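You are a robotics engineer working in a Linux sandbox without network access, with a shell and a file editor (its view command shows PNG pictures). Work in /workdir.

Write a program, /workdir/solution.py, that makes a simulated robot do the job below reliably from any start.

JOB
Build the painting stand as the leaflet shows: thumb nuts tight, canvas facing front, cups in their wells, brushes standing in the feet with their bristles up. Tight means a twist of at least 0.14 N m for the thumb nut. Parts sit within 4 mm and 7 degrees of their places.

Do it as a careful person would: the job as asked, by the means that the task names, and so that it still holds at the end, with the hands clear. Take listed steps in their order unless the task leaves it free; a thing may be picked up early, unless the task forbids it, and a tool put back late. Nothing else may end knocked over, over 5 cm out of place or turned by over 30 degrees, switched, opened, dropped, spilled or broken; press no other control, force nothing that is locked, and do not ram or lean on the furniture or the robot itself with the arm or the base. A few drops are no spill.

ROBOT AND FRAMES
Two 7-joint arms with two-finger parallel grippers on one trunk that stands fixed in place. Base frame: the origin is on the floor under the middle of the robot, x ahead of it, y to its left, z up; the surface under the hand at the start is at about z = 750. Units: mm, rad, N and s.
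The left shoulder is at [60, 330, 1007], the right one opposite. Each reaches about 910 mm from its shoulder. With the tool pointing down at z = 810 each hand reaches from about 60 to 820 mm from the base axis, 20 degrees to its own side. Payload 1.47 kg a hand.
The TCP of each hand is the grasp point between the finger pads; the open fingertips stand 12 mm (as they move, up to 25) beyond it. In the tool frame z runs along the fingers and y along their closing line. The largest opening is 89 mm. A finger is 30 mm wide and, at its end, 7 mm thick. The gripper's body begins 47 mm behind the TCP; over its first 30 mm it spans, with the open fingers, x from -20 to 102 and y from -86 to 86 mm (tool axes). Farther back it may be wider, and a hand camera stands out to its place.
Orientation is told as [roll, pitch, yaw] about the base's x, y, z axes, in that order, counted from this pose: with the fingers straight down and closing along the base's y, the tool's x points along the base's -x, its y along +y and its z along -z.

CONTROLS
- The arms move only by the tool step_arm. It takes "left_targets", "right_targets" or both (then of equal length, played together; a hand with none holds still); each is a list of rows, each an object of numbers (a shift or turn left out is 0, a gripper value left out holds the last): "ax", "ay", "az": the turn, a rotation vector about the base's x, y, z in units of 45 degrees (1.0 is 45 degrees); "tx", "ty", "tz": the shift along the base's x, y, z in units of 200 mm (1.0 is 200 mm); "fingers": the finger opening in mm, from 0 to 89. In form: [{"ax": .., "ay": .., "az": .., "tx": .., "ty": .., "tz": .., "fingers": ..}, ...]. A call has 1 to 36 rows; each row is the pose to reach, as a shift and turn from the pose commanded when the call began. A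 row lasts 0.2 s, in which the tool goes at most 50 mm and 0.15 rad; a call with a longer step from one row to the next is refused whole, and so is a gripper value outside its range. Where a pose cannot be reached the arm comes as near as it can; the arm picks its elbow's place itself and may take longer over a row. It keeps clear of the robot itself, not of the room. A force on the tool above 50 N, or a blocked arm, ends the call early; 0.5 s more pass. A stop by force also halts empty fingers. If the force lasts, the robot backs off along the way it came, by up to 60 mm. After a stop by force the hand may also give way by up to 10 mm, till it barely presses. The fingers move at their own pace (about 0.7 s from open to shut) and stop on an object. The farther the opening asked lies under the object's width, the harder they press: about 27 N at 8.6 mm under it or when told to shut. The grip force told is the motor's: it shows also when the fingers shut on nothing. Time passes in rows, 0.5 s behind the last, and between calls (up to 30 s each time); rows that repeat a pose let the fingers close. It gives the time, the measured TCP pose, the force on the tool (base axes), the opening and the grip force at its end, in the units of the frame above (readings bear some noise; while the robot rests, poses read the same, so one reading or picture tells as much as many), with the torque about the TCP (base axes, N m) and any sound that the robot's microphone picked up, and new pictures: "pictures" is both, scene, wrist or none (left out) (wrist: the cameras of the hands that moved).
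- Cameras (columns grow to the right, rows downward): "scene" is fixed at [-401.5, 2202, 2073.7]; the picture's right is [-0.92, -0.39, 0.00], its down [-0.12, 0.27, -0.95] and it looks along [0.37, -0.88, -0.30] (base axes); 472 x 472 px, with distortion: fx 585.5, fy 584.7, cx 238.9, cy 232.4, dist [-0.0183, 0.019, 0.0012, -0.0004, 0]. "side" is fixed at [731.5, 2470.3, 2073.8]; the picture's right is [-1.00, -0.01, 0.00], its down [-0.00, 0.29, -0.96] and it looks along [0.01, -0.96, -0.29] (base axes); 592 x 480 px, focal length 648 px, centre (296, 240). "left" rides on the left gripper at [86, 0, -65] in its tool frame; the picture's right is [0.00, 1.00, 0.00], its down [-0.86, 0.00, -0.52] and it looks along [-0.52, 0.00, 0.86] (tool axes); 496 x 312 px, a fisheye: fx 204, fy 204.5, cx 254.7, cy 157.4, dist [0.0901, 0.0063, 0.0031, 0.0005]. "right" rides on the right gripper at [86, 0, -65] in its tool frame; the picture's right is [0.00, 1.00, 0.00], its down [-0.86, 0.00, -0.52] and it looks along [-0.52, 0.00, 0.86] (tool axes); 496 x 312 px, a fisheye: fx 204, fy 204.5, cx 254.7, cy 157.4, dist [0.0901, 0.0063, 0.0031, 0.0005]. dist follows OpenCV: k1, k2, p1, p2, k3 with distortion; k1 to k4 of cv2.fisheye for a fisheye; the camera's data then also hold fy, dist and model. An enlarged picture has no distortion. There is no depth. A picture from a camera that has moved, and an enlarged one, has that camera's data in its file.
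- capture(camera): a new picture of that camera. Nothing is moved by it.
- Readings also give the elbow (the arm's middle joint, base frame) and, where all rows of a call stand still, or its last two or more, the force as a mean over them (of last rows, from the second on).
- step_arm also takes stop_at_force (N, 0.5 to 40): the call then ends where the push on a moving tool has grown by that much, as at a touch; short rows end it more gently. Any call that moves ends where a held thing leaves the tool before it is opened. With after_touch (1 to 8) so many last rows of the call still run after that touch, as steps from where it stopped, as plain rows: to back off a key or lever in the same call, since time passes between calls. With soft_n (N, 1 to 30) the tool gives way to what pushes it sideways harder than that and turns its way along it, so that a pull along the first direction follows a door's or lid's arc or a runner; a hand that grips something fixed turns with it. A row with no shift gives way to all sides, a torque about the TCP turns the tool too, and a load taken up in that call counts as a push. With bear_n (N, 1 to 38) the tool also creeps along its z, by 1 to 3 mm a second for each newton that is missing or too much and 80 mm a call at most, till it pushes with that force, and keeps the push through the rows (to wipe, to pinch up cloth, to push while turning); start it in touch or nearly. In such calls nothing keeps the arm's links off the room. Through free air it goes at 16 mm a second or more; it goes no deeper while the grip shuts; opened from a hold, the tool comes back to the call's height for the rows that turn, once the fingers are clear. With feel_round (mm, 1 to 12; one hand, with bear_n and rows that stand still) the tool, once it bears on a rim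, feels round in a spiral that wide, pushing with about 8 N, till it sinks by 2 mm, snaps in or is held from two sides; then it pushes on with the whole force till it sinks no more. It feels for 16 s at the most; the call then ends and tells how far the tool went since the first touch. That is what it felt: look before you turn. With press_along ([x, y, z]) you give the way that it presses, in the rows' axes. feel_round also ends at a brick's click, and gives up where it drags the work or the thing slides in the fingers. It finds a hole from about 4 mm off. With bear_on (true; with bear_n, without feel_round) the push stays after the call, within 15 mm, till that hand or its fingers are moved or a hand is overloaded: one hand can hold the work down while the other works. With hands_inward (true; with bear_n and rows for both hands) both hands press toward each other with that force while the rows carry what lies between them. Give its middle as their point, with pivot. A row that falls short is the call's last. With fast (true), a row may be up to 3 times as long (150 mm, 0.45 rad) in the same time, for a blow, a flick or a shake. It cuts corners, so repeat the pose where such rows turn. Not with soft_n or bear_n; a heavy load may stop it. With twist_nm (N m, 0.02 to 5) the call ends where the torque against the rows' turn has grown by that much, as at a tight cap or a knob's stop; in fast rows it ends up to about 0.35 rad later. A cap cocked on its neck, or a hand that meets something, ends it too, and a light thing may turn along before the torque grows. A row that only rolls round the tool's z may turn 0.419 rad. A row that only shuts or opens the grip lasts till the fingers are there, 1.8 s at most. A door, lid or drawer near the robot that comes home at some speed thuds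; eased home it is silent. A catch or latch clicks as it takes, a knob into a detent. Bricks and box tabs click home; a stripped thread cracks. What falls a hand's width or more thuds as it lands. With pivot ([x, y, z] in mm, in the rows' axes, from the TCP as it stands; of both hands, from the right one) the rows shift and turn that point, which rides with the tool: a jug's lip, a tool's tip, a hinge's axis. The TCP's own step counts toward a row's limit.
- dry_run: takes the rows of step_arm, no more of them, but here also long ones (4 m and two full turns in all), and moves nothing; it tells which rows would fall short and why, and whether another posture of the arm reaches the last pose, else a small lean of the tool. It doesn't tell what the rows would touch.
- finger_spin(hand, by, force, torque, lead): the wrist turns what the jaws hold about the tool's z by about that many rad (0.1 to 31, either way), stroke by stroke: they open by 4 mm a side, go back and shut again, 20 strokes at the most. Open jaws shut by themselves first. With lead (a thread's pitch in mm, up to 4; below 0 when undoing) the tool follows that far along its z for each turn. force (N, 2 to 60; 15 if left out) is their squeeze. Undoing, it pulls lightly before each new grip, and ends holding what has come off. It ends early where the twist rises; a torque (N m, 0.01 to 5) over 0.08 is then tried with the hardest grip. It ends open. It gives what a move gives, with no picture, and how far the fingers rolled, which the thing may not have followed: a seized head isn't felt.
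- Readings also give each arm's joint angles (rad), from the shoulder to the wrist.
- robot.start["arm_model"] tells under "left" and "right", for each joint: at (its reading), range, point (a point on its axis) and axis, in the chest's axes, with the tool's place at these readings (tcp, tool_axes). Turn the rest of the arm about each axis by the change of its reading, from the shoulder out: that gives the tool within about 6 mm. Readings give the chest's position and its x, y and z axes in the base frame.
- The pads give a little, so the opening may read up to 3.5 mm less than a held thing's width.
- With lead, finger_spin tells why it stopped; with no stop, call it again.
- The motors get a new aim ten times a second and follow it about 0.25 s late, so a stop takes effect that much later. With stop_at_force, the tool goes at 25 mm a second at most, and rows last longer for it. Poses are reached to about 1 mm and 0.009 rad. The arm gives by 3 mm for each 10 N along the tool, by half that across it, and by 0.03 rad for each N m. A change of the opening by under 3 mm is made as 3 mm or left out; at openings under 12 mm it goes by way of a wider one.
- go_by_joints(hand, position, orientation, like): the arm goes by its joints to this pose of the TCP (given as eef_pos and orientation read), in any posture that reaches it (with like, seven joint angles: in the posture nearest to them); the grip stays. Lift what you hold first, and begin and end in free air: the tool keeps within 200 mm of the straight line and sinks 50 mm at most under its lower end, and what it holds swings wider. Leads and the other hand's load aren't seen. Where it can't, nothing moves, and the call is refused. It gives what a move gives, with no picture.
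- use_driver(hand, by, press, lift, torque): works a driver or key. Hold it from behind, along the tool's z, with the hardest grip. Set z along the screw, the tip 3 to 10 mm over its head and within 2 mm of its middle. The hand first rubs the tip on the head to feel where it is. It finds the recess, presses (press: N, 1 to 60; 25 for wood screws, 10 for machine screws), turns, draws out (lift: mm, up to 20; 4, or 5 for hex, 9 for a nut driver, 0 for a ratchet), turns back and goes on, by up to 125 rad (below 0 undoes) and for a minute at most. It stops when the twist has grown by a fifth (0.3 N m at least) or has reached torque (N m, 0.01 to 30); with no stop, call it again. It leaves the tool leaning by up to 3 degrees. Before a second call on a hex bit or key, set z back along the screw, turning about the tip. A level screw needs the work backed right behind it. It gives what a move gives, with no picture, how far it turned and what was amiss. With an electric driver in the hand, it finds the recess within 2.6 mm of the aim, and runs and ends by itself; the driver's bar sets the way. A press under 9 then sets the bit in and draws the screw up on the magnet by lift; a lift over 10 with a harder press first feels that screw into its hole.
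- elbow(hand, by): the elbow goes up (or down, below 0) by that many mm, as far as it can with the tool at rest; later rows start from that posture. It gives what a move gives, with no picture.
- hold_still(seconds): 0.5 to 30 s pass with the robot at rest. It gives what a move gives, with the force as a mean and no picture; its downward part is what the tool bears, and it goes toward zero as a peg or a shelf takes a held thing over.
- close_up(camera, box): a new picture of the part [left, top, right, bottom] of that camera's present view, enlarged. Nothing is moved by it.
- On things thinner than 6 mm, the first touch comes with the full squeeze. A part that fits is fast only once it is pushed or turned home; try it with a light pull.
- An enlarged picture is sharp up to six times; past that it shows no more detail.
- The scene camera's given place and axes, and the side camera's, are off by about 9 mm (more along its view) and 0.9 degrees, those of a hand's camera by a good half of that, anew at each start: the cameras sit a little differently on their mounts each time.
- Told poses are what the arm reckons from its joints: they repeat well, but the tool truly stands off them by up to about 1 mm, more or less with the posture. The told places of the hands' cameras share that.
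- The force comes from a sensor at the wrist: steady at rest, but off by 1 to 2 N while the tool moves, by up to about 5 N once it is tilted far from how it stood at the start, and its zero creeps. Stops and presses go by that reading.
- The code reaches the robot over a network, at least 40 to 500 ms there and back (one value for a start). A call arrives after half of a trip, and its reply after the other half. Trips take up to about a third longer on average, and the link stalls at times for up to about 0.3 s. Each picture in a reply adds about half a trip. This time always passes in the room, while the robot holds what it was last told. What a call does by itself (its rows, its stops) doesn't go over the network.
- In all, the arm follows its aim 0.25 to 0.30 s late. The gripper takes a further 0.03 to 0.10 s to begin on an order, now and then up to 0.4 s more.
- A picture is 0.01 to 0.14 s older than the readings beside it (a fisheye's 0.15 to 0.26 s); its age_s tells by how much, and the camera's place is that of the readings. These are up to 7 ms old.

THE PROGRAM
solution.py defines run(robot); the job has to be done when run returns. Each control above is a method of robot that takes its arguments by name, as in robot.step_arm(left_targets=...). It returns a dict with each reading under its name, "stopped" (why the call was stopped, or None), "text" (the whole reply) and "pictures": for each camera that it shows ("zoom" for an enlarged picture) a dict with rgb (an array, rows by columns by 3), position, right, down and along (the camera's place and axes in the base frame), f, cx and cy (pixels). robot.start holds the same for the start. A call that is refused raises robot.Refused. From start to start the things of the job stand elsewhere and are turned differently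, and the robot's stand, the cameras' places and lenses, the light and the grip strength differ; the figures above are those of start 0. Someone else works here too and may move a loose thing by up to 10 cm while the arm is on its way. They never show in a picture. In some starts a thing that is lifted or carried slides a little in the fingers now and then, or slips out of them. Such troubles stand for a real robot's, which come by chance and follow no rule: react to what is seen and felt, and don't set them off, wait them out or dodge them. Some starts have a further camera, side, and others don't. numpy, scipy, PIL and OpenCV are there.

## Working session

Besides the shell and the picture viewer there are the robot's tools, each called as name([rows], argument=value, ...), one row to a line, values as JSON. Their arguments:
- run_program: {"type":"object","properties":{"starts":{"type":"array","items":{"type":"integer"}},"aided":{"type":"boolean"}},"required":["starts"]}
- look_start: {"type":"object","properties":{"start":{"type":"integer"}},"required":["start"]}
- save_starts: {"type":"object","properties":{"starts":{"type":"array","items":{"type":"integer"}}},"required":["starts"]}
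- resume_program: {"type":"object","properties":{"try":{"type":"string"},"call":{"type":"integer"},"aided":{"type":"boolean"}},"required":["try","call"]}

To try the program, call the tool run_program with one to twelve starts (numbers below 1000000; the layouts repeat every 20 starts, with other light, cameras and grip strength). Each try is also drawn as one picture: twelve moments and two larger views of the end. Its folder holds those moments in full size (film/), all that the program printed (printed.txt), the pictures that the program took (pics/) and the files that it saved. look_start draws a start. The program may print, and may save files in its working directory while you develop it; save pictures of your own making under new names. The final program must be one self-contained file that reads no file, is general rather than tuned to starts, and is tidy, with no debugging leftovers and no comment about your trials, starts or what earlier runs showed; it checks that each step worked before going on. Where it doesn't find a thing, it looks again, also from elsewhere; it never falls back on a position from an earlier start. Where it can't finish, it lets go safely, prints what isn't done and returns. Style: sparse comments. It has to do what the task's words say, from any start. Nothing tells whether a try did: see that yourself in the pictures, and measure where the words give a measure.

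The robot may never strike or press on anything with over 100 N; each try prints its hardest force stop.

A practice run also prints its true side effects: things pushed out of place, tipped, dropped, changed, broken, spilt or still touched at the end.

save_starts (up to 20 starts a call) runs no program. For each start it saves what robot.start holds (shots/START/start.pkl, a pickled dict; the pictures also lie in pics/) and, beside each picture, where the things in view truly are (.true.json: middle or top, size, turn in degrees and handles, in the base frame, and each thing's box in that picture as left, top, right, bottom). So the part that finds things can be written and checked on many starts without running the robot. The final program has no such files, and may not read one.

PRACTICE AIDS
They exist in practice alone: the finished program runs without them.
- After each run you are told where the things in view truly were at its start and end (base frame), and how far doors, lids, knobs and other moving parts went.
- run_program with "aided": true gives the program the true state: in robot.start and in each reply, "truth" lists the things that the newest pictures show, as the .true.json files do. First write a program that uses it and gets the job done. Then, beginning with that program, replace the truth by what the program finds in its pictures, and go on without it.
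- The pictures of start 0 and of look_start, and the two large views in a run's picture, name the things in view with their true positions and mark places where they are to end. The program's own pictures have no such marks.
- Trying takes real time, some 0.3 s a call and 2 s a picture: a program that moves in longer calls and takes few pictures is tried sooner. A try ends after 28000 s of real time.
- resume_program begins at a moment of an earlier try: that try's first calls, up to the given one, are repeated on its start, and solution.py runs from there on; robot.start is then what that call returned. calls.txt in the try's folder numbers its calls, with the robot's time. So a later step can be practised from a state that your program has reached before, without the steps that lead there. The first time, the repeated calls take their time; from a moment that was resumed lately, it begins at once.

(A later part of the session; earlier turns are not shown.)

```bash
cd /workdir && ls -la . src v runs && wc -l src/*.py
```

```text
.:
total 68
drwxr-xr-x  8 agent agent 4096 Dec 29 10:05 .
drwxr-xr-x 22 root  root  4096 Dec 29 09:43 ..
-rw-r--r--  1 agent agent 6640 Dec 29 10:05 dims.py
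-rw-r--r--  1 agent agent 2474 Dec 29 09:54 explib.py
-rw-r--r--  1 agent agent  950 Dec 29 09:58 mont.py
drwxr-xr-x  2 agent agent 4096 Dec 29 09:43 pics
-rw-r--r--  1 agent agent  955 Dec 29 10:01 rect.py
drwxr-xr-x  9 agent agent 4096 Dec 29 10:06 runs
drwxr-xr-x 22 agent agent 4096 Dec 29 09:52 shots
-rw-r--r--  1 agent agent 4283 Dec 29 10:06 solution.py
drwxr-xr-x  2 agent agent 4096 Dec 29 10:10 src
drwxr-xr-x  3 agent agent 4096 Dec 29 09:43 start0
-rw-r--r--  1 agent agent  586 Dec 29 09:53 tl.py
drwxr-xr-x  2 agent agent 4096 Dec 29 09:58 v

runs:
total 36
drwxr-xr-x 9 agent agent 4096 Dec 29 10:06 .
drwxr-xr-x 8 agent agent 4096 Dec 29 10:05 ..
drwxr-xr-x 4 agent agent 4096 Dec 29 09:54 002_start0
drwxr-xr-x 4 agent agent 4096 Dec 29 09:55 003_start0
drwxr-xr-x 4 agent agent 4096 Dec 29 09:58 004_start0
drwxr-xr-x 4 agent agent 4096 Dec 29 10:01 005_start0
drwxr-xr-x 4 agent agent 4096 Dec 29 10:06 006_start1
drwxr-xr-x 4 agent agent 4096 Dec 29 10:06 006_start2
drwxr-xr-x 4 agent agent 4096 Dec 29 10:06 006_start3

src:
total 60
drwxr-xr-x 2 agent agent  4096 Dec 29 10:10 .
drwxr-xr-x 8 agent agent  4096 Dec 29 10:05 ..
-rw-r--r-- 1 agent agent  4905 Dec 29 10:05 00_head.py
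-rw-r--r-- 1 agent agent  4794 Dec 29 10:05 10_shape.py
-rw-r--r-- 1 agent agent  5352 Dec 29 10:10 15_kinds.py
-rw-r--r-- 1 agent agent   655 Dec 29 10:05 20_paint.py
-rw-r--r-- 1 agent agent  9730 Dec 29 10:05 30_fit.py
-rw-r--r-- 1 agent agent 10144 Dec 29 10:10 40_kin.py

v:
total 21092
drwxr-xr-x 2 agent agent    4096 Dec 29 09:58 .
drwxr-xr-x 8 agent agent    4096 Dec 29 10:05 ..
-rw-r--r-- 1 agent agent 2024678 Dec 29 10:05 a.png
-rw-r--r-- 1 agent agent 3194883 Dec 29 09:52 all0.png
-rw-r--r-- 1 agent agent 3357780 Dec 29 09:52 all1.png
-rw-r--r-- 1 agent agent 3215365 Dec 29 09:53 all2.png
-rw-r--r-- 1 agent agent 3234943 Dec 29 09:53 all3.png
-rw-r--r-- 1 agent agent 1918282 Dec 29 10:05 b.png
-rw-r--r-- 1 agent agent 2479127 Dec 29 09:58 c.png
-rw-r--r-- 1 agent agent 2142849 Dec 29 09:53 s0.png
  150 src/00_head.py
   98 src/10_shape.py
  100 src/15_kinds.py
   18 src/20_paint.py
  201 src/30_fit.py
  221 src/40_kin.py
  788 total
```

```bash
cd /workdir && cat src/00_head.py src/10_shape.py src/15_kinds.py src/20_paint.py
```

```text
"""Builds the painting stand of the leaflet with two arms and their hand cameras.

Lengths are in mm, angles in rad, forces in N. A pose is a 4 x 4 matrix in the base frame.
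"""
import itertools

import cv2
import numpy as np
from scipy.spatial.transform import Rotation

HANDS = ('left', 'right')
X, Y, Z = np.eye(3)
DEG = np.pi / 180


# ---------------------------------------------------------------- geometry

def turn(vector):
    return cv2.Rodrigues(np.asarray(vector, float))[0]


def turn_of(R):
    return Rotation.from_matrix(R[:3, :3]).as_rotvec()


def pose(p=(0, 0, 0), R=None):
    T = np.eye(4)
    T[:3, 3] = p
    if R is not None:
        T[:3, :3] = R
    return T


def spin(vector):
    return pose(R=turn(vector))


def inv(T):
    return pose(-T[:3, :3].T @ T[:3, 3], T[:3, :3].T)


def apply(T, points):
    return np.asarray(points, float) @ T[:3, :3].T + T[:3, 3]


def nudged(T, twist):
    """T shifted and turned about its own origin, both in base axes."""
    return pose(T[:3, 3] + twist[:3], turn(twist[3:]) @ T[:3, :3])


def twist_between(A, B):
    return np.r_[B[:3, 3] - A[:3, 3], turn_of(B[:3, :3] @ A[:3, :3].T)]


def norm(v):
    return np.linalg.norm(v, axis=-1)


def unit(v):
    v = np.asarray(v, float)
    return v / (norm(v)[..., None] + 1e-12)


def cross(a, b):
    return a[..., [1, 2, 0]] * b[..., [2, 0, 1]] - a[..., [2, 0, 1]] * b[..., [1, 2, 0]]


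def angle(a, b):
    return np.arccos(np.clip(np.sum(unit(a) * unit(b), axis=-1), -1, 1))


CORNERS = np.array(list(itertools.product((-1., 1.), repeat=3)))


class Boxes:
    """A set of oriented boxes."""

    def __init__(self, centre=(), half=(), axes=None):
        self.centre = np.asarray(centre, float).reshape(-1, 3)
        self.half = np.asarray(half, float).reshape(-1, 3)
        self.axes = np.tile(np.eye(3), (len(self.half), 1, 1)) if axes is None else np.asarray(axes)

    @staticmethod
    def spans(*spans):
        s = np.array(spans, float).reshape(-1, 3, 2)
        return Boxes(s.mean(2), np.abs(s[..., 1] - s[..., 0]) / 2)

    @staticmethod
    def join(sets):
        sets = [Boxes()] + list(sets)
        return Boxes(*(np.concatenate([getattr(s, k) for s in sets]) for k in ('centre', 'half', 'axes')))

    def __len__(self):
        return len(self.half)

    def __add__(self, other):
        return Boxes.join([self, other])

    def __getitem__(self, which):
        return Boxes(self.centre[which], self.half[which], self.axes[which].reshape(-1, 3, 3))

    def at(self, T):
        return Boxes(apply(T, self.centre), self.half, T[:3, :3] @ self.axes)

    def grown(self, by):
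        return Boxes(self.centre, np.maximum(self.half + by, 0.01), self.axes)

    def corners(self):
        return (self.centre[:, None] + (CORNERS * self.half[:, None]) @ self.axes.transpose(0, 2, 1)).reshape(-1, 3)

    def distance(self, points):
        """From each point to each box."""
        local = (np.asarray(points)[None] - self.centre[:, None]) @ self.axes
        return norm(np.maximum(np.abs(local) - self.half[:, None], 0)).T

    def hides(self, points, eye):
        if not len(self) or not len(points):
            return np.zeros(len(points), bool)
        start = (points[None] - self.centre[:, None]) @ self.axes
        ray = (eye - points)[None] @ self.axes
        ray[np.abs(ray) < 1e-9] = 1e-9
        a, b = (-self.half[:, None] - start) / ray, (self.half[:, None] - start) / ray
        enter, leave = np.minimum(a, b).max(2), np.maximum(a, b).min(2)
        return ((leave > np.maximum(enter, 0)) & (enter < 1)).any(0)

    def gaps(self, other, limit=40.0):
        """Per box, a lower bound of its distance to the other set; below 0 where they overlap."""
        out = np.full(len(self), limit)
        if not len(self) or not len(other):
            return out
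        i, j = np.nonzero(other.distance(self.centre) - norm(self.half)[:, None] < limit)
        if not len(i):
            return out
        A, a, b = self.axes[i].transpose(0, 2, 1), self.half[i], other.half[j]
        R = A @ other.axes[j]
        t = np.einsum('nij,nj->ni', A, other.centre[j] - self.centre[i])
        M = np.abs(R)
        gap = np.maximum((np.abs(t) - a - np.einsum('nij,nj->ni', M, b)).max(1),
                         (np.abs(np.einsum('ni,nij->nj', t, R)) - b - np.einsum('ni,nij->nj', a, M)).max(1))
        p, q = [1, 2, 0], [2, 0, 1]
        across = (np.abs(t[:, q, None] * R[:, p] - t[:, p, None] * R[:, q])
                  - a[:, p, None] * M[:, q] - a[:, q, None] * M[:, p]
                  - b[:, None, p] * M[:, :, q] - b[:, None, q] * M[:, :, p])
        length = np.sqrt(np.maximum(1 - R ** 2, 1e-12))
        gap = np.maximum(gap, np.where(length > 0.05, across / length, -1e9).max((1, 2)))
        np.minimum.at(out, i, gap)
        return out

    def gap(self, other, limit=40.0):
        return self.gaps(other, limit).min(initial=limit)


# ---------------------------------------------------------------- shapes

class Shape:
    """What a part fills (boxes) and shows (edges), in its own frame."""

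    def __init__(self, paint, step=2.5):
        self.paint, self.step = paint, step
        self.solid = Boxes()
        self.opaque = Boxes()
        self.rows = []
        self.tubes = []

    def fill(self, *spans):
        self.solid += Boxes.spans(*spans)
        self.opaque += Boxes.spans(*spans).grown(-0.15)
        return self

    def edge(self, a, b, n1, n2, depth, hole=False, count=None):
        a, b = np.array(a, float), np.array(b, float)
        length = norm(b - a)
        count = count or int(np.clip(round(length / self.step), 5, 48))
        margin = min(1.0, 0.2 * length) / length
        weight = 1.5 if hole else np.sqrt(length / count / self.step)
        for t in np.linspace(margin, 1 - margin, count):
            self.rows.append(np.r_[a + t * (b - a), (b - a) / length, n1, n2, depth, hole, weight])

    def prism(self, outline, axis, low, high, sides=True):
        """Edges of a counter-clockwise outline drawn out along an axis."""
        u, v, w = np.roll(np.eye(3), -axis - 1, 0)
        points = [a * u + b * v for a, b in outline]
        for before, a, b in zip(points[-1:] + points, points, points[1:] + points[:1]):
            normal, previous = unit(cross(b - a, w)), unit(cross(a - before, w))
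            for level, cap in ((low, -w), (high, w)):
                self.edge(a + level * w, b + level * w, cap, normal, high - low)
            if sides and cross(previous, normal) @ w > 0:
                self.edge(a + low * w, a + high * w, previous, normal, min(norm(b - a), norm(a - before)))
        return self

    def slab(self, x, y, z):
        self.prism([(x[0], y[0]), (x[1], y[0]), (x[1], y[1]), (x[0], y[1])], 2, *z)
        return self.fill((x, y, z))

    def slot(self, x, y, size, *levels):
        """Rims of a rectangular hole; a level is (z, the side that the face looks to)."""
        a, b = size[0] / 2, size[1] / 2
        for z, side in levels:
            for s in (-1, 1):
                self.edge((x + s * a, y - b, z), (x + s * a, y + b, z), side * Z, -s * X, 99, True)
                self.edge((x - a, y + s * b, z), (x + a, y + s * b, z), side * Z, -s * Y, 99, True)
        return self

    def ring(self, x, y, radius, *levels, hole=True, depth=99, count=20):
        for z, side in levels:
            for t in np.arange(count) * 2 * np.pi / count:
                out = np.array([np.cos(t), np.sin(t), 0])
                self.rows.append(np.r_[np.array([x, y, z]) + radius * out, cross(Z, out), side * Z,
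                                       -out if hole else out, depth, hole, 1.5 if hole else 1.0])
        return self

    def tube(self, low, high, radius, top=None, painted=True):
        self.tubes.append((low, high, radius, radius if top is None else top, painted))
        return self

    def done(self):
        self.table = np.array(self.rows).reshape(-1, 15)
        corners = self.solid.corners()
        self.low, self.high = corners.min(0), corners.max(0)
        return self

    def seen_from(self, eye, focal):
        """Edge points facing the eye: places, tangents, outward sides, weights, and
        kinds (0 outline, 1 crease, 2 rim of a hole, 3 outline of another colour)."""
        t = self.table
        way = eye - t[:, :3]
        far = norm(way)
        f1, f2 = (way * t[:, 6:9]).sum(1) / far, (way * t[:, 9:12]).sum(1) / far
        hole = t[:, 13] > 0
        crease = (np.minimum(f1, f2) > 0) & ~hole
        narrow = np.minimum(f1, f2) * t[:, 12] * focal / far < 5
        keep = np.where(hole, f1 > 0.15, (np.maximum(f1, f2) > 0) & ~(crease & narrow))
        kind = np.where(hole, 2, crease * 1)
        parts = [(t[keep, :3], t[keep, 3:6], t[keep, 6:9] + t[keep, 9:12], t[keep, 14], kind[keep])]
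        reach = np.hypot(eye[0], eye[1])
        for low, high, r0, r1, painted in self.tubes:
            if reach > 1.5 * r0:
                s = np.linspace(0.08, 0.92, int(np.clip((high - low) / self.step * 1.5, 4, 30)))
                for side in (-1, 1):
                    t = np.arctan2(eye[1], eye[0]) + side * np.arccos(r0 / reach)
                    out = np.array([np.cos(t), np.sin(t), 0])
                    a, b = r0 * out + low * Z, r1 * out + high * Z
                    ones = np.ones((len(s), 1))
                    parts.append((a + s[:, None] * (b - a), ones * unit(b - a), ones * out, ones[:, 0],
                                  np.full(len(s), 0 if painted else 3)))
        P, tangent, out, weight, kind = (np.concatenate(c) for c in zip(*parts))
        keep = ~self.opaque.hides(P + 0.2 * out, eye)
        return P[keep], tangent[keep], out[keep], weight[keep], kind[keep]


def rotations(axis, count, flip=None):
    turns = [spin(axis * 2 * np.pi * k / count) for k in range(count)]
    return turns + ([T @ spin(flip * np.pi) for T in turns] if flip is not None else [])


class Kind(Shape):
    """A part of the kit. Its frame lies as the stand's does once it is built in:
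    x to the back, y to the left, z up."""

    def __init__(self, name, paint, grams, turns=(np.eye(4),), rests=(Z,), step=2.5):
        super().__init__(paint, step)
        self.name, self.weight, self.turns, self.rests = name, grams / 102, list(turns), rests
        self.pinches = []
        self.round = len(self.turns) >= 12

    def pinch(self, axis, *faces):
        """The fingers may close along this axis on these spans."""
        self.pinches.append((axis, Boxes.spans(*faces)))
        return self

    def bar(self, x, y, z, *axes):
        for axis in axes:
            self.pinch(axis, (x, y, z))
        return self.slab(x, y, z)

    def disc(self, radius, low, high):
        for a in (0, 30 * DEG, 60 * DEG):
            self.solid += Boxes([(0, 0, (low + high) / 2)], [(radius, 0.27 * radius, (high - low) / 2)]).at(spin(a * Z))
            self.solid += Boxes([(0, 0, (low + high) / 2)], [(0.27 * radius, radius, (high - low) / 2)]).at(spin(a * Z))
        for a in (0, 45 * DEG):
            self.opaque += Boxes([(0, 0, (low + high) / 2)], [(0.7 * radius, 0.7 * radius, (high - low) / 2 - 0.1)]).at(spin(a * Z))
        return self


POST_Y, FOOT_Y, WELL_Y, BRUSH_X, BEAM_TOP, SHOULDER = 66.0, 100.0, 102.0, -64.0, 32.0, 87.0


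def kit():
    both = (-1, 1)
    beam = Kind('beam', 'beech', 200)
    a, b = FOOT_Y - 9.3, FOOT_Y + 9.3
    beam.prism([(-120, 0), (120, 0), (120, 32), (b, 32), (b, 12), (a, 12), (a, 32), (-a, 32), (-a, 12), (-b, 12),
                (-b, 32), (-120, 32)], 0, -24, 24)
    beam.fill(*[((-24, 24), y, (0, 32)) for y in ((-a, a), (b, 120), (-120, -b))], ((-24, 24), (-120, 120), (0, 12)))
    beam.slot(0, 0, (8.5, 20.5), (32, 1))

    post = Kind('post', 'beech', 22, rotations(Z, 4), (X,)).bar((-6, 6), (-6, 6), (-111, SHOULDER), 0, 1)
    post.tube(SHOULDER, 111, 3, painted=False).ring(0, 0, 3, (111, 1), hole=False, count=12)
    post.solid += Boxes.spans(((-3, 3), (-3, 3), (SHOULDER, 111)))
    post.opaque += Boxes.spans(((-2.1, 2.1), (-2.1, 2.1), (SHOULDER, 110.8)))

    foot = Kind('foot', 'beech', 42, rests=(Z, Y, -Y, -Z, X, -X))
    foot.prism([(-13, -80), (13, -80), (13, 80), (-13, 80), (-13, 24.4), (-0.7, 24.4), (-0.7, -24.4), (-13, -24.4)],
               1, -9, 9).ring(BRUSH_X, 0, 3.8, (13, 1))
    legs = [(x, (-9, 9), (-13, 13)) for x in ((-80, -24.4), (24.4, 80))]
    bridge = ((-24.4, 24.4), (-9, 9), (-0.7, 13))
    foot.fill(bridge, *legs).pinch(1, bridge, *legs).pinch(2, legs[0]).pinch(2, legs[1])

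    block = Kind('block', 'walnut', 18, rotations(Z, 4, X), (Z, X), 2.0).bar((-16, 16), (-16, 16), (-15, 15), 0, 1, 2)
    block.slot(0, 0, (12.8, 12.8), (15, 1), (-15, -1))

    faces = ((7, 1), (-7, -1))
    ledge = Kind('ledge', 'beech', 100, rests=(Z, -Z, X, -X)).bar((-27.5, 27.5), (-124, 124), (-7, 7), 0, 2)
    ledge.slot(5.5, 0, (9.1, 21.1), *faces).slot(-11.5, 0, (17, 152), (7, 1))
    clamp = Kind('clamp', 'cherry', 70, rotations(X, 2), (Z, X, -X)).bar((-24.5, 24.5), (-84, 84), (-7, 7), 0, 2)
    clamp.slot(12.5, 0, (9, 21), *faces)
    rail = Kind('rail', 'beech', 30, rotations(Z, 2, X), (Z, X)).bar((-12, 12), (-84, 84), (-6, 6), 0, 2)
    rail.slot(0, 0, (9, 21), (6, 1), (-6, -1))
    for side in both:
        beam.slot(0, side * POST_Y, (12.1, 12.1), (32, 1))
        ledge.slot(5.5, side * POST_Y, (12.6, 12.6), *faces).ring(-0.5, side * WELL_Y, 15.4, (7, 1), count=32)
        clamp.slot(12.5, side * POST_Y, (12.6, 12.6), *faces)
        rail.ring(0, side * POST_Y, 3.6, (6, 1), (-6, -1))

    canvas = Kind('canvas', None, 60, rests=(Z, X, -X, -Z, Y, -Y), step=4).bar((-8, 8), (-75, 75), (-50, 50), 0)
    mast = Kind('mast', 'cherry', 25, rotations(Z, 2, X), (X, Y)).bar((-4, 4), (-10, 10), (-120, 120), 0, 1)

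    washer = Kind('washer', None, 8, rotations(Z, 24, X), step=1.5).disc(10, -2, 2)
    washer.ring(0, 0, 10, (2, 1), (-2, -1), hole=False, depth=4, count=32).ring(0, 0, 3.6, (2, 1), (-2, -1))
    washer.pinch(0, ((-10, 10), (-1, 1), (-2, 2)))

    nut = Kind('nut', 'brass', 45, rotations(Z, 12), (Z, -Z), 1.5).disc(13, -2, 7.5).disc(8, -7.5, -2)
    nut.prism([(13.5 * np.cos(t), 13.5 * np.sin(t)) for t in (np.arange(12) + 0.5) * 30 * DEG], 2, -2, 7.5, False)
    nut.ring(0, 0, 3.2, (7.5, 1), (-7.5, -1)).ring(0, 0, 8, (-7.5, -1), hole=False, depth=5)
    nut.pinch(0, ((-13, 13), (-3, 3), (-2, 7.5)))

    cup = Kind('cup', None, 10, rotations(Z, 24), (Z, -Z, X), 2.0).disc(15, -14, 14).tube(-14, 14, 15)
    cup.ring(0, 0, 15, (-14, -1), hole=False, count=32).ring(0, 0, 14.7, (14, 1), count=48)
    cup.pinch(0, ((-15, 15), (-1, 1), (-14, 14)))

    brush = Kind('brush', 'red', 6, rotations(Z, 24), (X,)).fill(((-3.6, 3.6), (-3.6, 3.6), (-65, 65)))
    brush.opaque = Boxes.spans(((-2.4, 2.4), (-2.4, 2.4), (-64, 48)))
    brush.tube(-63, 26, 3.6).tube(26, 48, 3.5, 2.8, False).ring(0, 0, 3.2, (-65, -1), hole=False, count=10)
    brush.pinch(0, ((-3.6, 3.6), (-1, 1), (-65, 26)))
    return {k.name: k.done() for k in (beam, post, foot, block, ledge, canvas, clamp, rail, mast, washer, nut, cup, brush)}


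KIT = kit()


# Colours as log(R/G), log(G/B) under white light, and their spreads.
PAINTS = {'beech': (0.30, 0.45, 0.09, 0.16), 'cherry': (0.58, 0.52, 0.13, 0.2), 'walnut': (0.38, 0.2, 0.14, 0.13),
          'brass': (0.25, 1.0, 0.14, 0.4), 'red': (1.3, -0.1, 0.5, 0.3)}


def chroma(rgb, tint):
    log = np.log(rgb + 4.0)
    return log[..., 0] - log[..., 1] - tint[0], log[..., 1] - log[..., 2] - tint[1]


def likeness(rgb, paint, tint):
    if paint not in PAINTS:
        return np.full(rgb.shape[:-1], 0.7, np.float32)
    u, v = chroma(rgb, tint)
    u0, v0, du, dv = PAINTS[paint]
    return 1 / (1 + (((u - u0) / du) ** 2 + ((v - v0) / dv) ** 2) ** 2 / 4)
```

```bash
cd /workdir && cat src/30_fit.py src/40_kin.py
```

```text
# ---------------------------------------------------------------- pictures and fitting

class Eye:
    """A hand camera: how it sits on its mount and how it tints."""

    def __init__(self):
        self.mount = np.eye(4)
        self.tint = np.zeros(2)


class Station:
    """One resting pose of a camera; sway is how far it stands off the told place."""

    def __init__(self, eye, told, blind):
        self.eye, self.told, self.blind = eye, told, blind
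        self.sway = np.zeros(6)

    @property
    def T(self):
        return nudged(self.told @ self.eye.mount, self.sway)


def camera_pose(picture):
    u, _, v = np.linalg.svd(np.c_[picture['right'], picture['down'], picture['along']])
    return pose(picture['position'], u @ v)


class View:
    def __init__(self, picture, station):
        self.station = station
        self.rgb = picture['rgb']
        self.f = np.array([picture['f'], picture.get('fy', picture['f'])])
        self.centre = np.array([picture['cx'], picture['cy']]) - 0.5
        self.bend = picture['dist'] if picture.get('model') == 'fisheye' else None

    def pixels(self, local):
        if self.bend is None:
            return self.centre + self.f * local[:, :2] / np.maximum(local[:, 2:], 1e-3)
        r = norm(local[:, :2]) + 1e-9
        t = np.arctan2(r, local[:, 2])
        t = t * np.polyval(np.r_[self.bend[::-1], 1], t * t)
        return self.centre + self.f * local[:, :2] * (t / r)[:, None]

    def project(self, points):
        return self.pixels(apply(inv(self.station.T), np.atleast_2d(points)))

    def inside(self, uv, margin=3):
        h, w = self.rgb.shape[:2]
        ok = (uv[:, 0] > margin) & (uv[:, 0] < w - 1 - margin) & (uv[:, 1] > margin) & (uv[:, 1] < h - 1 - margin)
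        return ok if self.bend is None else ok & (norm(uv - self.centre) < 238)

    def sample(self, uv):
        uv = uv.astype(np.float32)
        return cv2.remap(self.rgb.astype(np.float32), uv[..., 0], uv[..., 1], cv2.INTER_LINEAR,
                         borderMode=cv2.BORDER_REPLICATE)


class Body:
    """A shape at a pose, tied to a prior: sigma holds mm along and rad about the given axes."""

    def __init__(self, shape, T, sigma=(20, 20, 20, 0.5, 0.5, 0.5), axes=None):
        self.shape, self.T, self.prior = shape, T.copy(), T.copy()
        frame = np.kron(np.eye(2), np.eye(3) if axes is None else axes)
        self.info = frame @ np.diag(1 / np.square(np.array(sigma, float))) @ frame.T
        self.score = self.count = self.rims = 0.0
        self.cov = np.linalg.inv(self.info)

    def spread(self, point=(0, 0, 0)):
        """Covariance of the place of one of its points."""
        J = np.c_[np.eye(3), cross(np.eye(3), (self.T[:3, :3] @ np.asarray(point, float))[None]).T]
        return J @ self.cov @ J.T


class Trace:
    """The edges of one body in one view, and the steps in the picture that lie near them."""

    def __init__(self, body, view, blind, reach):
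        self.body, self.view = body, view
        eye = view.station.T[:3, 3]
        P, tangent, out, weight, kind = body.shape.seen_from(apply(inv(body.T), eye), view.f[0])
        world, R = apply(body.T, P), body.T[:3, :3]
        uv = view.project(world)
        along = (view.project(world + 0.1 * tangent @ R.T) - uv) * 10
        scale = view.f[0] / norm(world - eye)
        keep = view.inside(uv, 4) & (norm(along) > 0.2 * scale)
        keep[keep] = ~blind.hides(world[keep] + 0.3 * out[keep] @ R.T, eye)
        self.P, self.weight, self.kind = P[keep], weight[keep], kind[keep]
        if not keep.any():
            return
        self.uv, along, self.scale = uv[keep], unit(along[keep]), scale[keep]
        self.normal = along[:, ::-1] * (1, -1)
        outward = view.project(world[keep] + 0.1 * out[keep] @ R.T) - self.uv
        self.normal[(outward * self.normal).sum(1) < 0] *= -1
        self.find_steps(along, int(np.clip(reach * np.median(self.scale), 3, 45)) + 4)

    def find_steps(self, along, reach):
        s = np.arange(-reach, reach + 1.0)
        line = self.uv[:, None] + s[None, :, None] * self.normal[:, None]
        wide = np.clip(0.3 * np.median(self.scale), 0.7, 2.0)
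        strip = self.view.sample(np.concatenate([line + k * wide * along[:, None] for k in (-1, 0, 1)]))
        strip = cv2.GaussianBlur(strip.reshape(3, *line.shape[:2], 3).mean(0), (5, 1), 0.8)
        step = np.zeros_like(strip)
        step[:, 1:-1] = strip[:, 2:] - strip[:, :-2]
        grey = step.mean(2, keepdims=True)
        power = np.sqrt(grey[..., 0] ** 2 + 2 * ((step - grey) ** 2).sum(2)) / (strip.mean(2) + 50)
        own = likeness(strip, self.body.shape.paint, self.view.station.eye.tint)
        inner, outer = np.roll(own, 3, 1), np.roll(own, -3, 1)
        kind = self.kind[:, None]
        suits = np.where(kind == 0, (0.1 + 0.9 * inner) * (1 - 0.6 * outer),
                         np.where(kind == 1, 0.1 + 0.5 * np.minimum(inner, outer),
                                  np.where(kind == 2, 0.1 + 0.9 * inner, 0.7)))
        a, b, c = np.roll(power, 1, 1), power, np.roll(power, -1, 1)
        merit = np.where((b > a) & (b >= c), b * b / (b * b + 0.06 ** 2) * suits, 0)
        merit[:, :3] = merit[:, -3:] = 0
        best = np.argsort(-merit, 1)[:, :4]
        self.merit = np.take_along_axis(merit, best, 1)
        self.offset = np.take_along_axis(s + 0.5 * (a - c) / np.minimum(a - 2 * b + c, -1e-9), best, 1)
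        self.offset[self.merit == 0] = 1e3

    def misses(self):
        """How far each step lies from the edge as it now projects, and that edge's gradient."""
        C = self.view.station.T
        world = apply(self.body.T, self.P)
        local = apply(inv(C), world)
        at = (self.view.pixels(local) * self.normal).sum(1)
        slope = np.stack([(self.view.pixels(local + 0.01 * e) * self.normal).sum(1) - at for e in (X, Y, Z)], 1)
        miss = self.offset - (at - (self.uv * self.normal).sum(1))[:, None]
        return miss, 100 * slope @ C[:3, :3].T, world


def fit(bodies, views, blind=Boxes(), reach=4.0, sway=None, mounts=False):
    """Moves the bodies (and, if asked, the cameras) till their edges lie on those in the views."""
    stations = list({id(v.station): v.station for v in views}.values())
    free = list(bodies) + (stations if sway else []) + (list({s.eye: 0 for s in stations}) if mounts else [])
    slot = {id(item): slice(6 * i, 6 * i + 6) for i, item in enumerate(free)}
    stages = [reach]
    while stages[-1] > 0.6:
        stages.append(stages[-1] / 2.5)
    for stage in stages + [0.0]:
        traces = []
        for body in bodies:
            others = Boxes.join([blind] + [b.shape.opaque.at(b.T) for b in bodies if b is not body])
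            traces += [Trace(body, v, others + v.station.blind, stage) for v in views]
        traces = [t for t in traces if len(t.P)]
        for share in (0.6, 0.4, 0.25):
            H, g = np.zeros((6 * len(free),) * 2), np.zeros(6 * len(free))
            for item in free:
                k = slot[id(item)]
                if isinstance(item, Body):
                    info, off = item.info, twist_between(item.prior, item.T)
                elif isinstance(item, Station):
                    info, off = np.diag(1 / np.square(np.repeat(sway, 3))), item.sway
                else:
                    info, off = np.diag(1 / np.square([6, 6, 6, 0.012, 0.012, 0.012])), twist_between(np.eye(4), item.mount)
                H[k, k] += info
                g[k] -= info @ off
            for t in traces:
                miss, slope, world = t.misses()
                sigma = np.maximum(share * stage * t.scale, 0.9)[:, None]
                odds = t.merit * np.exp(-0.5 * np.minimum((miss / sigma) ** 2, 60))
                total = odds.sum(1) + 1e-12
                wanted = (odds * miss).sum(1) / total
                weight = t.weight * total / (total + 0.12) / (1 + (sigma[:, 0] / 1.5) ** 2)
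                C = t.view.station.T
                J = np.zeros((len(world), len(g)))
                J[:, slot[id(t.body)]] = np.c_[slope, cross(world - t.body.T[:3, 3], slope)]
                moved = -np.c_[slope, cross(world - C[:3, 3], slope)]
                if sway:
                    J[:, slot[id(t.view.station)]] = moved
                if mounts:
                    J[:, slot[id(t.view.station.eye)]] = moved @ np.kron(np.eye(2), t.view.station.told[:3, :3])
                H += J.T @ (J * weight[:, None])
                g += J.T @ (weight * wanted)
            cov = np.linalg.inv(H)
            change = cov @ g
            for item in free:
                k = slot[id(item)]
                if isinstance(item, Body):
                    item.T, item.cov = nudged(item.T, change[k]), cov[k, k]
                elif isinstance(item, Station):
                    item.sway = item.sway + change[k]
                else:
                    item.mount = nudged(item.mount, change[k])
    for body in bodies:
        rate(body, [t for t in traces if t.body is body])
    return traces


def rate(body, traces):
    """score: the share of its outline and rims that the pictures bear out; rims: of the rims alone."""
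    body.score = body.count = body.rims = 0.0
    if traces:
        met = np.concatenate([np.minimum(2.5 * (t.merit * (np.abs(t.misses()[0]) < np.maximum(1.3, 0.25 * t.scale)[:, None]))
                                         .max(1), 1) for t in traces])
        kind, weight = np.concatenate([t.kind for t in traces]), np.concatenate([t.weight for t in traces])
        weight = weight * np.where(kind == 1, 0.25, 1)
        body.count = weight.sum()
        body.score = (met * weight).sum() / (body.count + 3)
        body.rims = met[kind == 2].mean() if (kind == 2).sum() > 5 else body.score


# ---------------------------------------------------------------- arms

TOOL_DOWN = np.diag([-1.0, 1.0, -1.0])
CAMERA = pose((86.4, 0, -64.5), turn(-31.1 * DEG * Y) @ np.c_[Y, -X, Z])
OPEN = 89.0


def tip_of(width):
    """How far the fingertips stand beyond the TCP; they swing on links of 55 mm."""
    return 12 + np.sqrt(55 ** 2 - (width / 2 - 9) ** 2) - 42


def finger_boxes(width):
    tip, w = tip_of(width), width / 2
    spans = [((-15.5, 15.5), (w, w + 7.5), (tip - 10, tip)), ((-15.5, 15.5), (w, w + 14), (tip - 39, tip - 9)),
             ((-15.5, 15.5), (min(w + 1, 30), w + 22), (tip - 68, tip - 39)), ((-9, 9), (w + 10, w + 43), (tip - 100, tip - 54))]
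    return Boxes.spans(*[(x, (side * y[0], side * y[1]), z) for x, y, z in spans for side in (-1, 1)])


PALM = (Boxes.spans(((-27, 27), (-52, 52), (-90, -46)), ((-37, 37), (-50, 56), (-175, -90)),
                    ((-57, -30), (-17, 17), (-118, -81)))
        + Boxes([(0, 0, -15)], [(13, 13, 13)]).at(CAMERA) + Boxes([(58, 0, -106)], [(34, 6, 6)], [turn(-32 * DEG * Y)]))


def hand_boxes(width):
    return finger_boxes(width) + PALM


def blind_boxes(width):
    """What the hand hides from its own camera."""
    return finger_boxes(width).grown(0.5) + PALM[[0]]


def placed(boxes, poses):
    """The boxes at each of many poses."""
    R = poses[:, :3, :3]
    return Boxes(boxes.centre @ R.transpose(0, 2, 1) + poses[:, None, :3, 3], np.tile(boxes.half, (len(poses), 1)),
                 (R[:, None] @ boxes.axes).reshape(-1, 3, 3))


def gaps_at(boxes, poses, obstacles, limit=30.0):
    """Per pose and box, the distance to the obstacles."""
    return np.concatenate([placed(boxes, poses[i:i + 100]).gaps(obstacles, limit) for i in range(0, len(poses), 100)]
                          + [np.zeros(0)]).reshape(len(poses), len(boxes))


class Chain:
    """Kinematics of one arm, for many postures at once."""

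    RADII = np.array([65, 65, 65, 65, 72, 66, 58, 56, 56, 58, 62, 68, 56, 44, 42, 42.0])
    EASY = np.array([0.7, -0.3, -0.3, 2.0, 0.0, 1.3, 0.0])

    def __init__(self, model, chest):
        self.at = np.array(model['at'])
        self.low, self.high = np.array(model['range']).T
        self.low[5], self.high[5], self.high[3] = max(self.low[5], -1.3), min(self.high[5], 2.6), min(self.high[3], 2.95)
        self.point = apply(chest, model['point'])
        self.axis = unit(model['axis']) @ chest[:3, :3].T
        self.home = chest @ pose(model['tcp'], np.array(model['tool_axes']).T)
        self.skew = cross(np.eye(3)[None], self.axis[:, None])

    def forward(self, q):
        d = (np.atleast_2d(q) - self.at)[..., None, None]
        turns = np.eye(3) + np.sin(d) * self.skew + (1 - np.cos(d)) * (self.skew @ self.skew)
        R, t = np.tile(np.eye(3), (len(d), 1, 1)), np.zeros((len(d), 3))
        points, axes = np.empty((2, len(d), 7, 3))
        for j in range(7):
            points[:, j], axes[:, j] = R @ self.point[j] + t, R @ self.axis[j]
            R = R @ turns[:, j]
            t = points[:, j] - R @ self.point[j]
        T = np.tile(np.eye(4), (len(d), 1, 1))
        T[:, :3, :3], T[:, :3, 3] = R @ self.home[:3, :3], R @ self.home[:3, 3] + t
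        return T, points, axes

    def spheres(self, q):
        """Tool poses, and the centres of spheres that cover the links."""
        T, p, a = self.forward(q)
        shoulder, upper, elbow, wrist = p[:, 0], p[:, 2], p[:, 3], p[:, 4]
        fore = wrist + a[:, 4] * ((elbow - wrist) * a[:, 4]).sum(1, keepdims=True)
        back = [T[:, :3, 3] - d * T[:, :3, 2] for d in (255, 220, 190)]
        return T, np.stack([shoulder + s * (upper - shoulder) for s in (0, 0.3, 0.6, 0.9)] + [elbow]
                           + [fore + s * (wrist - fore) for s in np.linspace(0, 1, 7)] + [(wrist + back[0]) / 2] + back, 1)

    def jacobian(self, q):
        T, p, a = self.forward(q)
        return T, np.concatenate([cross(a, T[:, None, :3, 3] - p) / 300, a], 2).transpose(0, 2, 1)

    def solve(self, goals, q, steps=30, ease=0.0):
        """Postures for the goals, from q on by least motion; ease also relaxes them."""
        q = np.array(q, float)
        for step in range(steps + 1):
            T, J = self.jacobian(q)
            error = np.c_[(goals[:, :3, 3] - T[:, :3, 3]) / 300,
                          Rotation.from_matrix(goals[:, :3, :3] @ T[:, :3, :3].transpose(0, 2, 1)).as_rotvec()]
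            if step == steps or (not ease and norm(error).max() < 1e-3):
                break
            drift = np.zeros_like(q)
            if ease and step < steps - 4:
                drift = np.clip(-ease * (self.strain(q + 1e-4, False) - self.strain(q, False)) / 1e-4, -0.2, 0.2)
            rest = error - (J @ drift[..., None])[..., 0]
            change = drift + (J.transpose(0, 2, 1) @ np.linalg.solve(
                J @ J.transpose(0, 2, 1) + 2e-3 * np.eye(6), rest[..., None]))[..., 0]
            q = np.clip(q + change / np.maximum(np.abs(change).max(1, keepdims=True) / 0.5, 1), self.low, self.high)
        return q, norm(error) < 4e-3

    def strain(self, q, total=True):
        room = np.minimum(q - self.low, self.high - q)
        each = 3 * np.exp(-room / 0.18) + (q - self.EASY) ** 2 * (0.06, 0.1, 0.1, 0.03, 0.04, 0.05, 0)
        return each.sum(-1) if total else each

    def postures(self, goals, near):
        """Several postures for each goal, with their costs."""
        seeds = [near] + [np.r_[arm, wrist, roll] for arm in ((0.7, -0.3, -0.3, 2.0), (0.0, 0.6, -0.9, 1.6))
                          for wrist in ((0, 1.3), (1.3, 1.0), (-1.3, 1.0), (0, -0.5)) for roll in (-1.7, 1.7)]
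        q, ok = self.solve(np.repeat(goals, len(seeds), 0), np.tile(seeds, (len(goals), 1)), 32, 0.6)
        agility = np.linalg.svd(self.jacobian(q)[1], compute_uv=False)[:, -1]
        cost = np.where(ok, self.strain(q) + np.maximum(0.3 / (agility + 0.01) - 1.2, 0), np.inf)
        return q.reshape(len(goals), -1, 7), cost.reshape(len(goals), -1)

    def follow(self, poses, q):
        """The postures that rows through these poses would lead to from each q, and whether they do."""
        path, good = [], np.ones(len(q), bool)
        for T in poses:
            q, ok = self.solve(np.broadcast_to(T, (len(q), 4, 4)), q, 8)
            good &= ok & (np.minimum(q - self.low, self.high - q).min(1) > 0.1)
            path.append(q)
        return np.stack(path, 1), good


def between(A, B, step=30.0, swing=0.13):
    """Poses from A (left out) to B."""
    twist = twist_between(A, B)
    count = int(max(np.ceil(norm(twist[:3]) / step), np.ceil(norm(twist[3:]) / swing), 1))
    return [nudged(A, twist * (k + 1) / count) for k in range(count)]


def raised(T, by):
    return pose(by * Z) @ T


class Trouble(Exception):
    """A step did not work out; the message says how."""


class Arm:
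    """One arm: its last readings, the pose that it was last told, and what it holds."""

    def __init__(self, rig, name):
        self.rig, self.name, self.robot = rig, name, rig.robot
        start = rig.robot.start
        self.side = 1 if name == 'left' else -1
        self.chain = Chain(start['arm_model'][name], pose(start['chest position'], np.array(start['chest axes']).T))
        self.eye = Eye()
        self.load, self.hold = None, None
        self.read(start)
        self.aim = self.T.copy()

    def read(self, reply):
        get = lambda key: np.array(reply[f'{self.name}_{key}'], float)
        self.T = pose(get('eef_pos'), Rotation.from_euler('xyz', get('orientation')).as_matrix() @ TOOL_DOWN)
        self.q, self.width = get('joint angles'), float(get('width'))
        self.force, self.torque = get('wrist_force'), get('ft_torque')
        if self.load:
            self.load.T = self.T @ self.hold

    @property
    def other(self):
        return self.rig.arms[1 - self.rig.arms.index(self)]

    def call(self, control, **arguments):
        try:
            reply = getattr(self.robot, control)(**arguments)
        except self.robot.Refused as refusal:
            raise Trouble(f'{control} refused: {refusal}') from None
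        for arm in self.rig.arms:
            arm.read(reply)
            arm.station = None
        return reply

    def rows(self, poses, fingers=None, **options):
        """Plays the poses; gives why that was stopped, or None."""
        for first in range(0, len(poses), 36):
            rows = []
            for T in poses[first:first + 36]:
                twist = twist_between(self.aim, T)
                rows.append(dict(zip(('tx', 'ty', 'tz', 'ax', 'ay', 'az'),
                                     np.r_[twist[:3] / 200, twist[3:] / (45 * DEG)].tolist())))
                if fingers is not None:
                    rows[-1]['fingers'] = float(np.clip(fingers, 0, OPEN))
            reply = self.call('step_arm', **{f'{self.name}_targets': rows}, **options)
            drifts = reply['stopped'] or 'bear_n' in options or 'soft_n' in options
            self.aim = self.T.copy() if drifts else T.copy()
            if reply['stopped']:
                return reply['stopped']
        return None

    def move(self, T, step=30.0, **options):
        return self.rows(between(self.aim, T, step), **options)

    def grip(self, opening):
        self.rows([self.aim], fingers=opening)

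    def rest(self, seconds=0.5):
        self.call('hold_still', seconds=seconds)

    def swing(self, q):
        T = self.chain.forward(q)[0][0]
        angles = Rotation.from_matrix(T[:3, :3] @ TOOL_DOWN).as_euler('xyz')
        reply = self.call('go_by_joints', hand=self.name, position=T[:3, 3].tolist(), orientation=angles.tolist(),
                          like=q.tolist())
        self.aim = self.T.copy() if reply['stopped'] else T
        return reply['stopped']

    def picture(self, box=None):
        reply = self.robot.capture(camera=self.name) if box is None else self.robot.close_up(camera=self.name, box=box)
        picture = reply['pictures'][self.name if box is None else 'zoom']
        if self.station is None:
            self.station = Station(self.eye, camera_pose(picture), blind_boxes(self.width).at(self.T))
        return View(picture, self.station)
```

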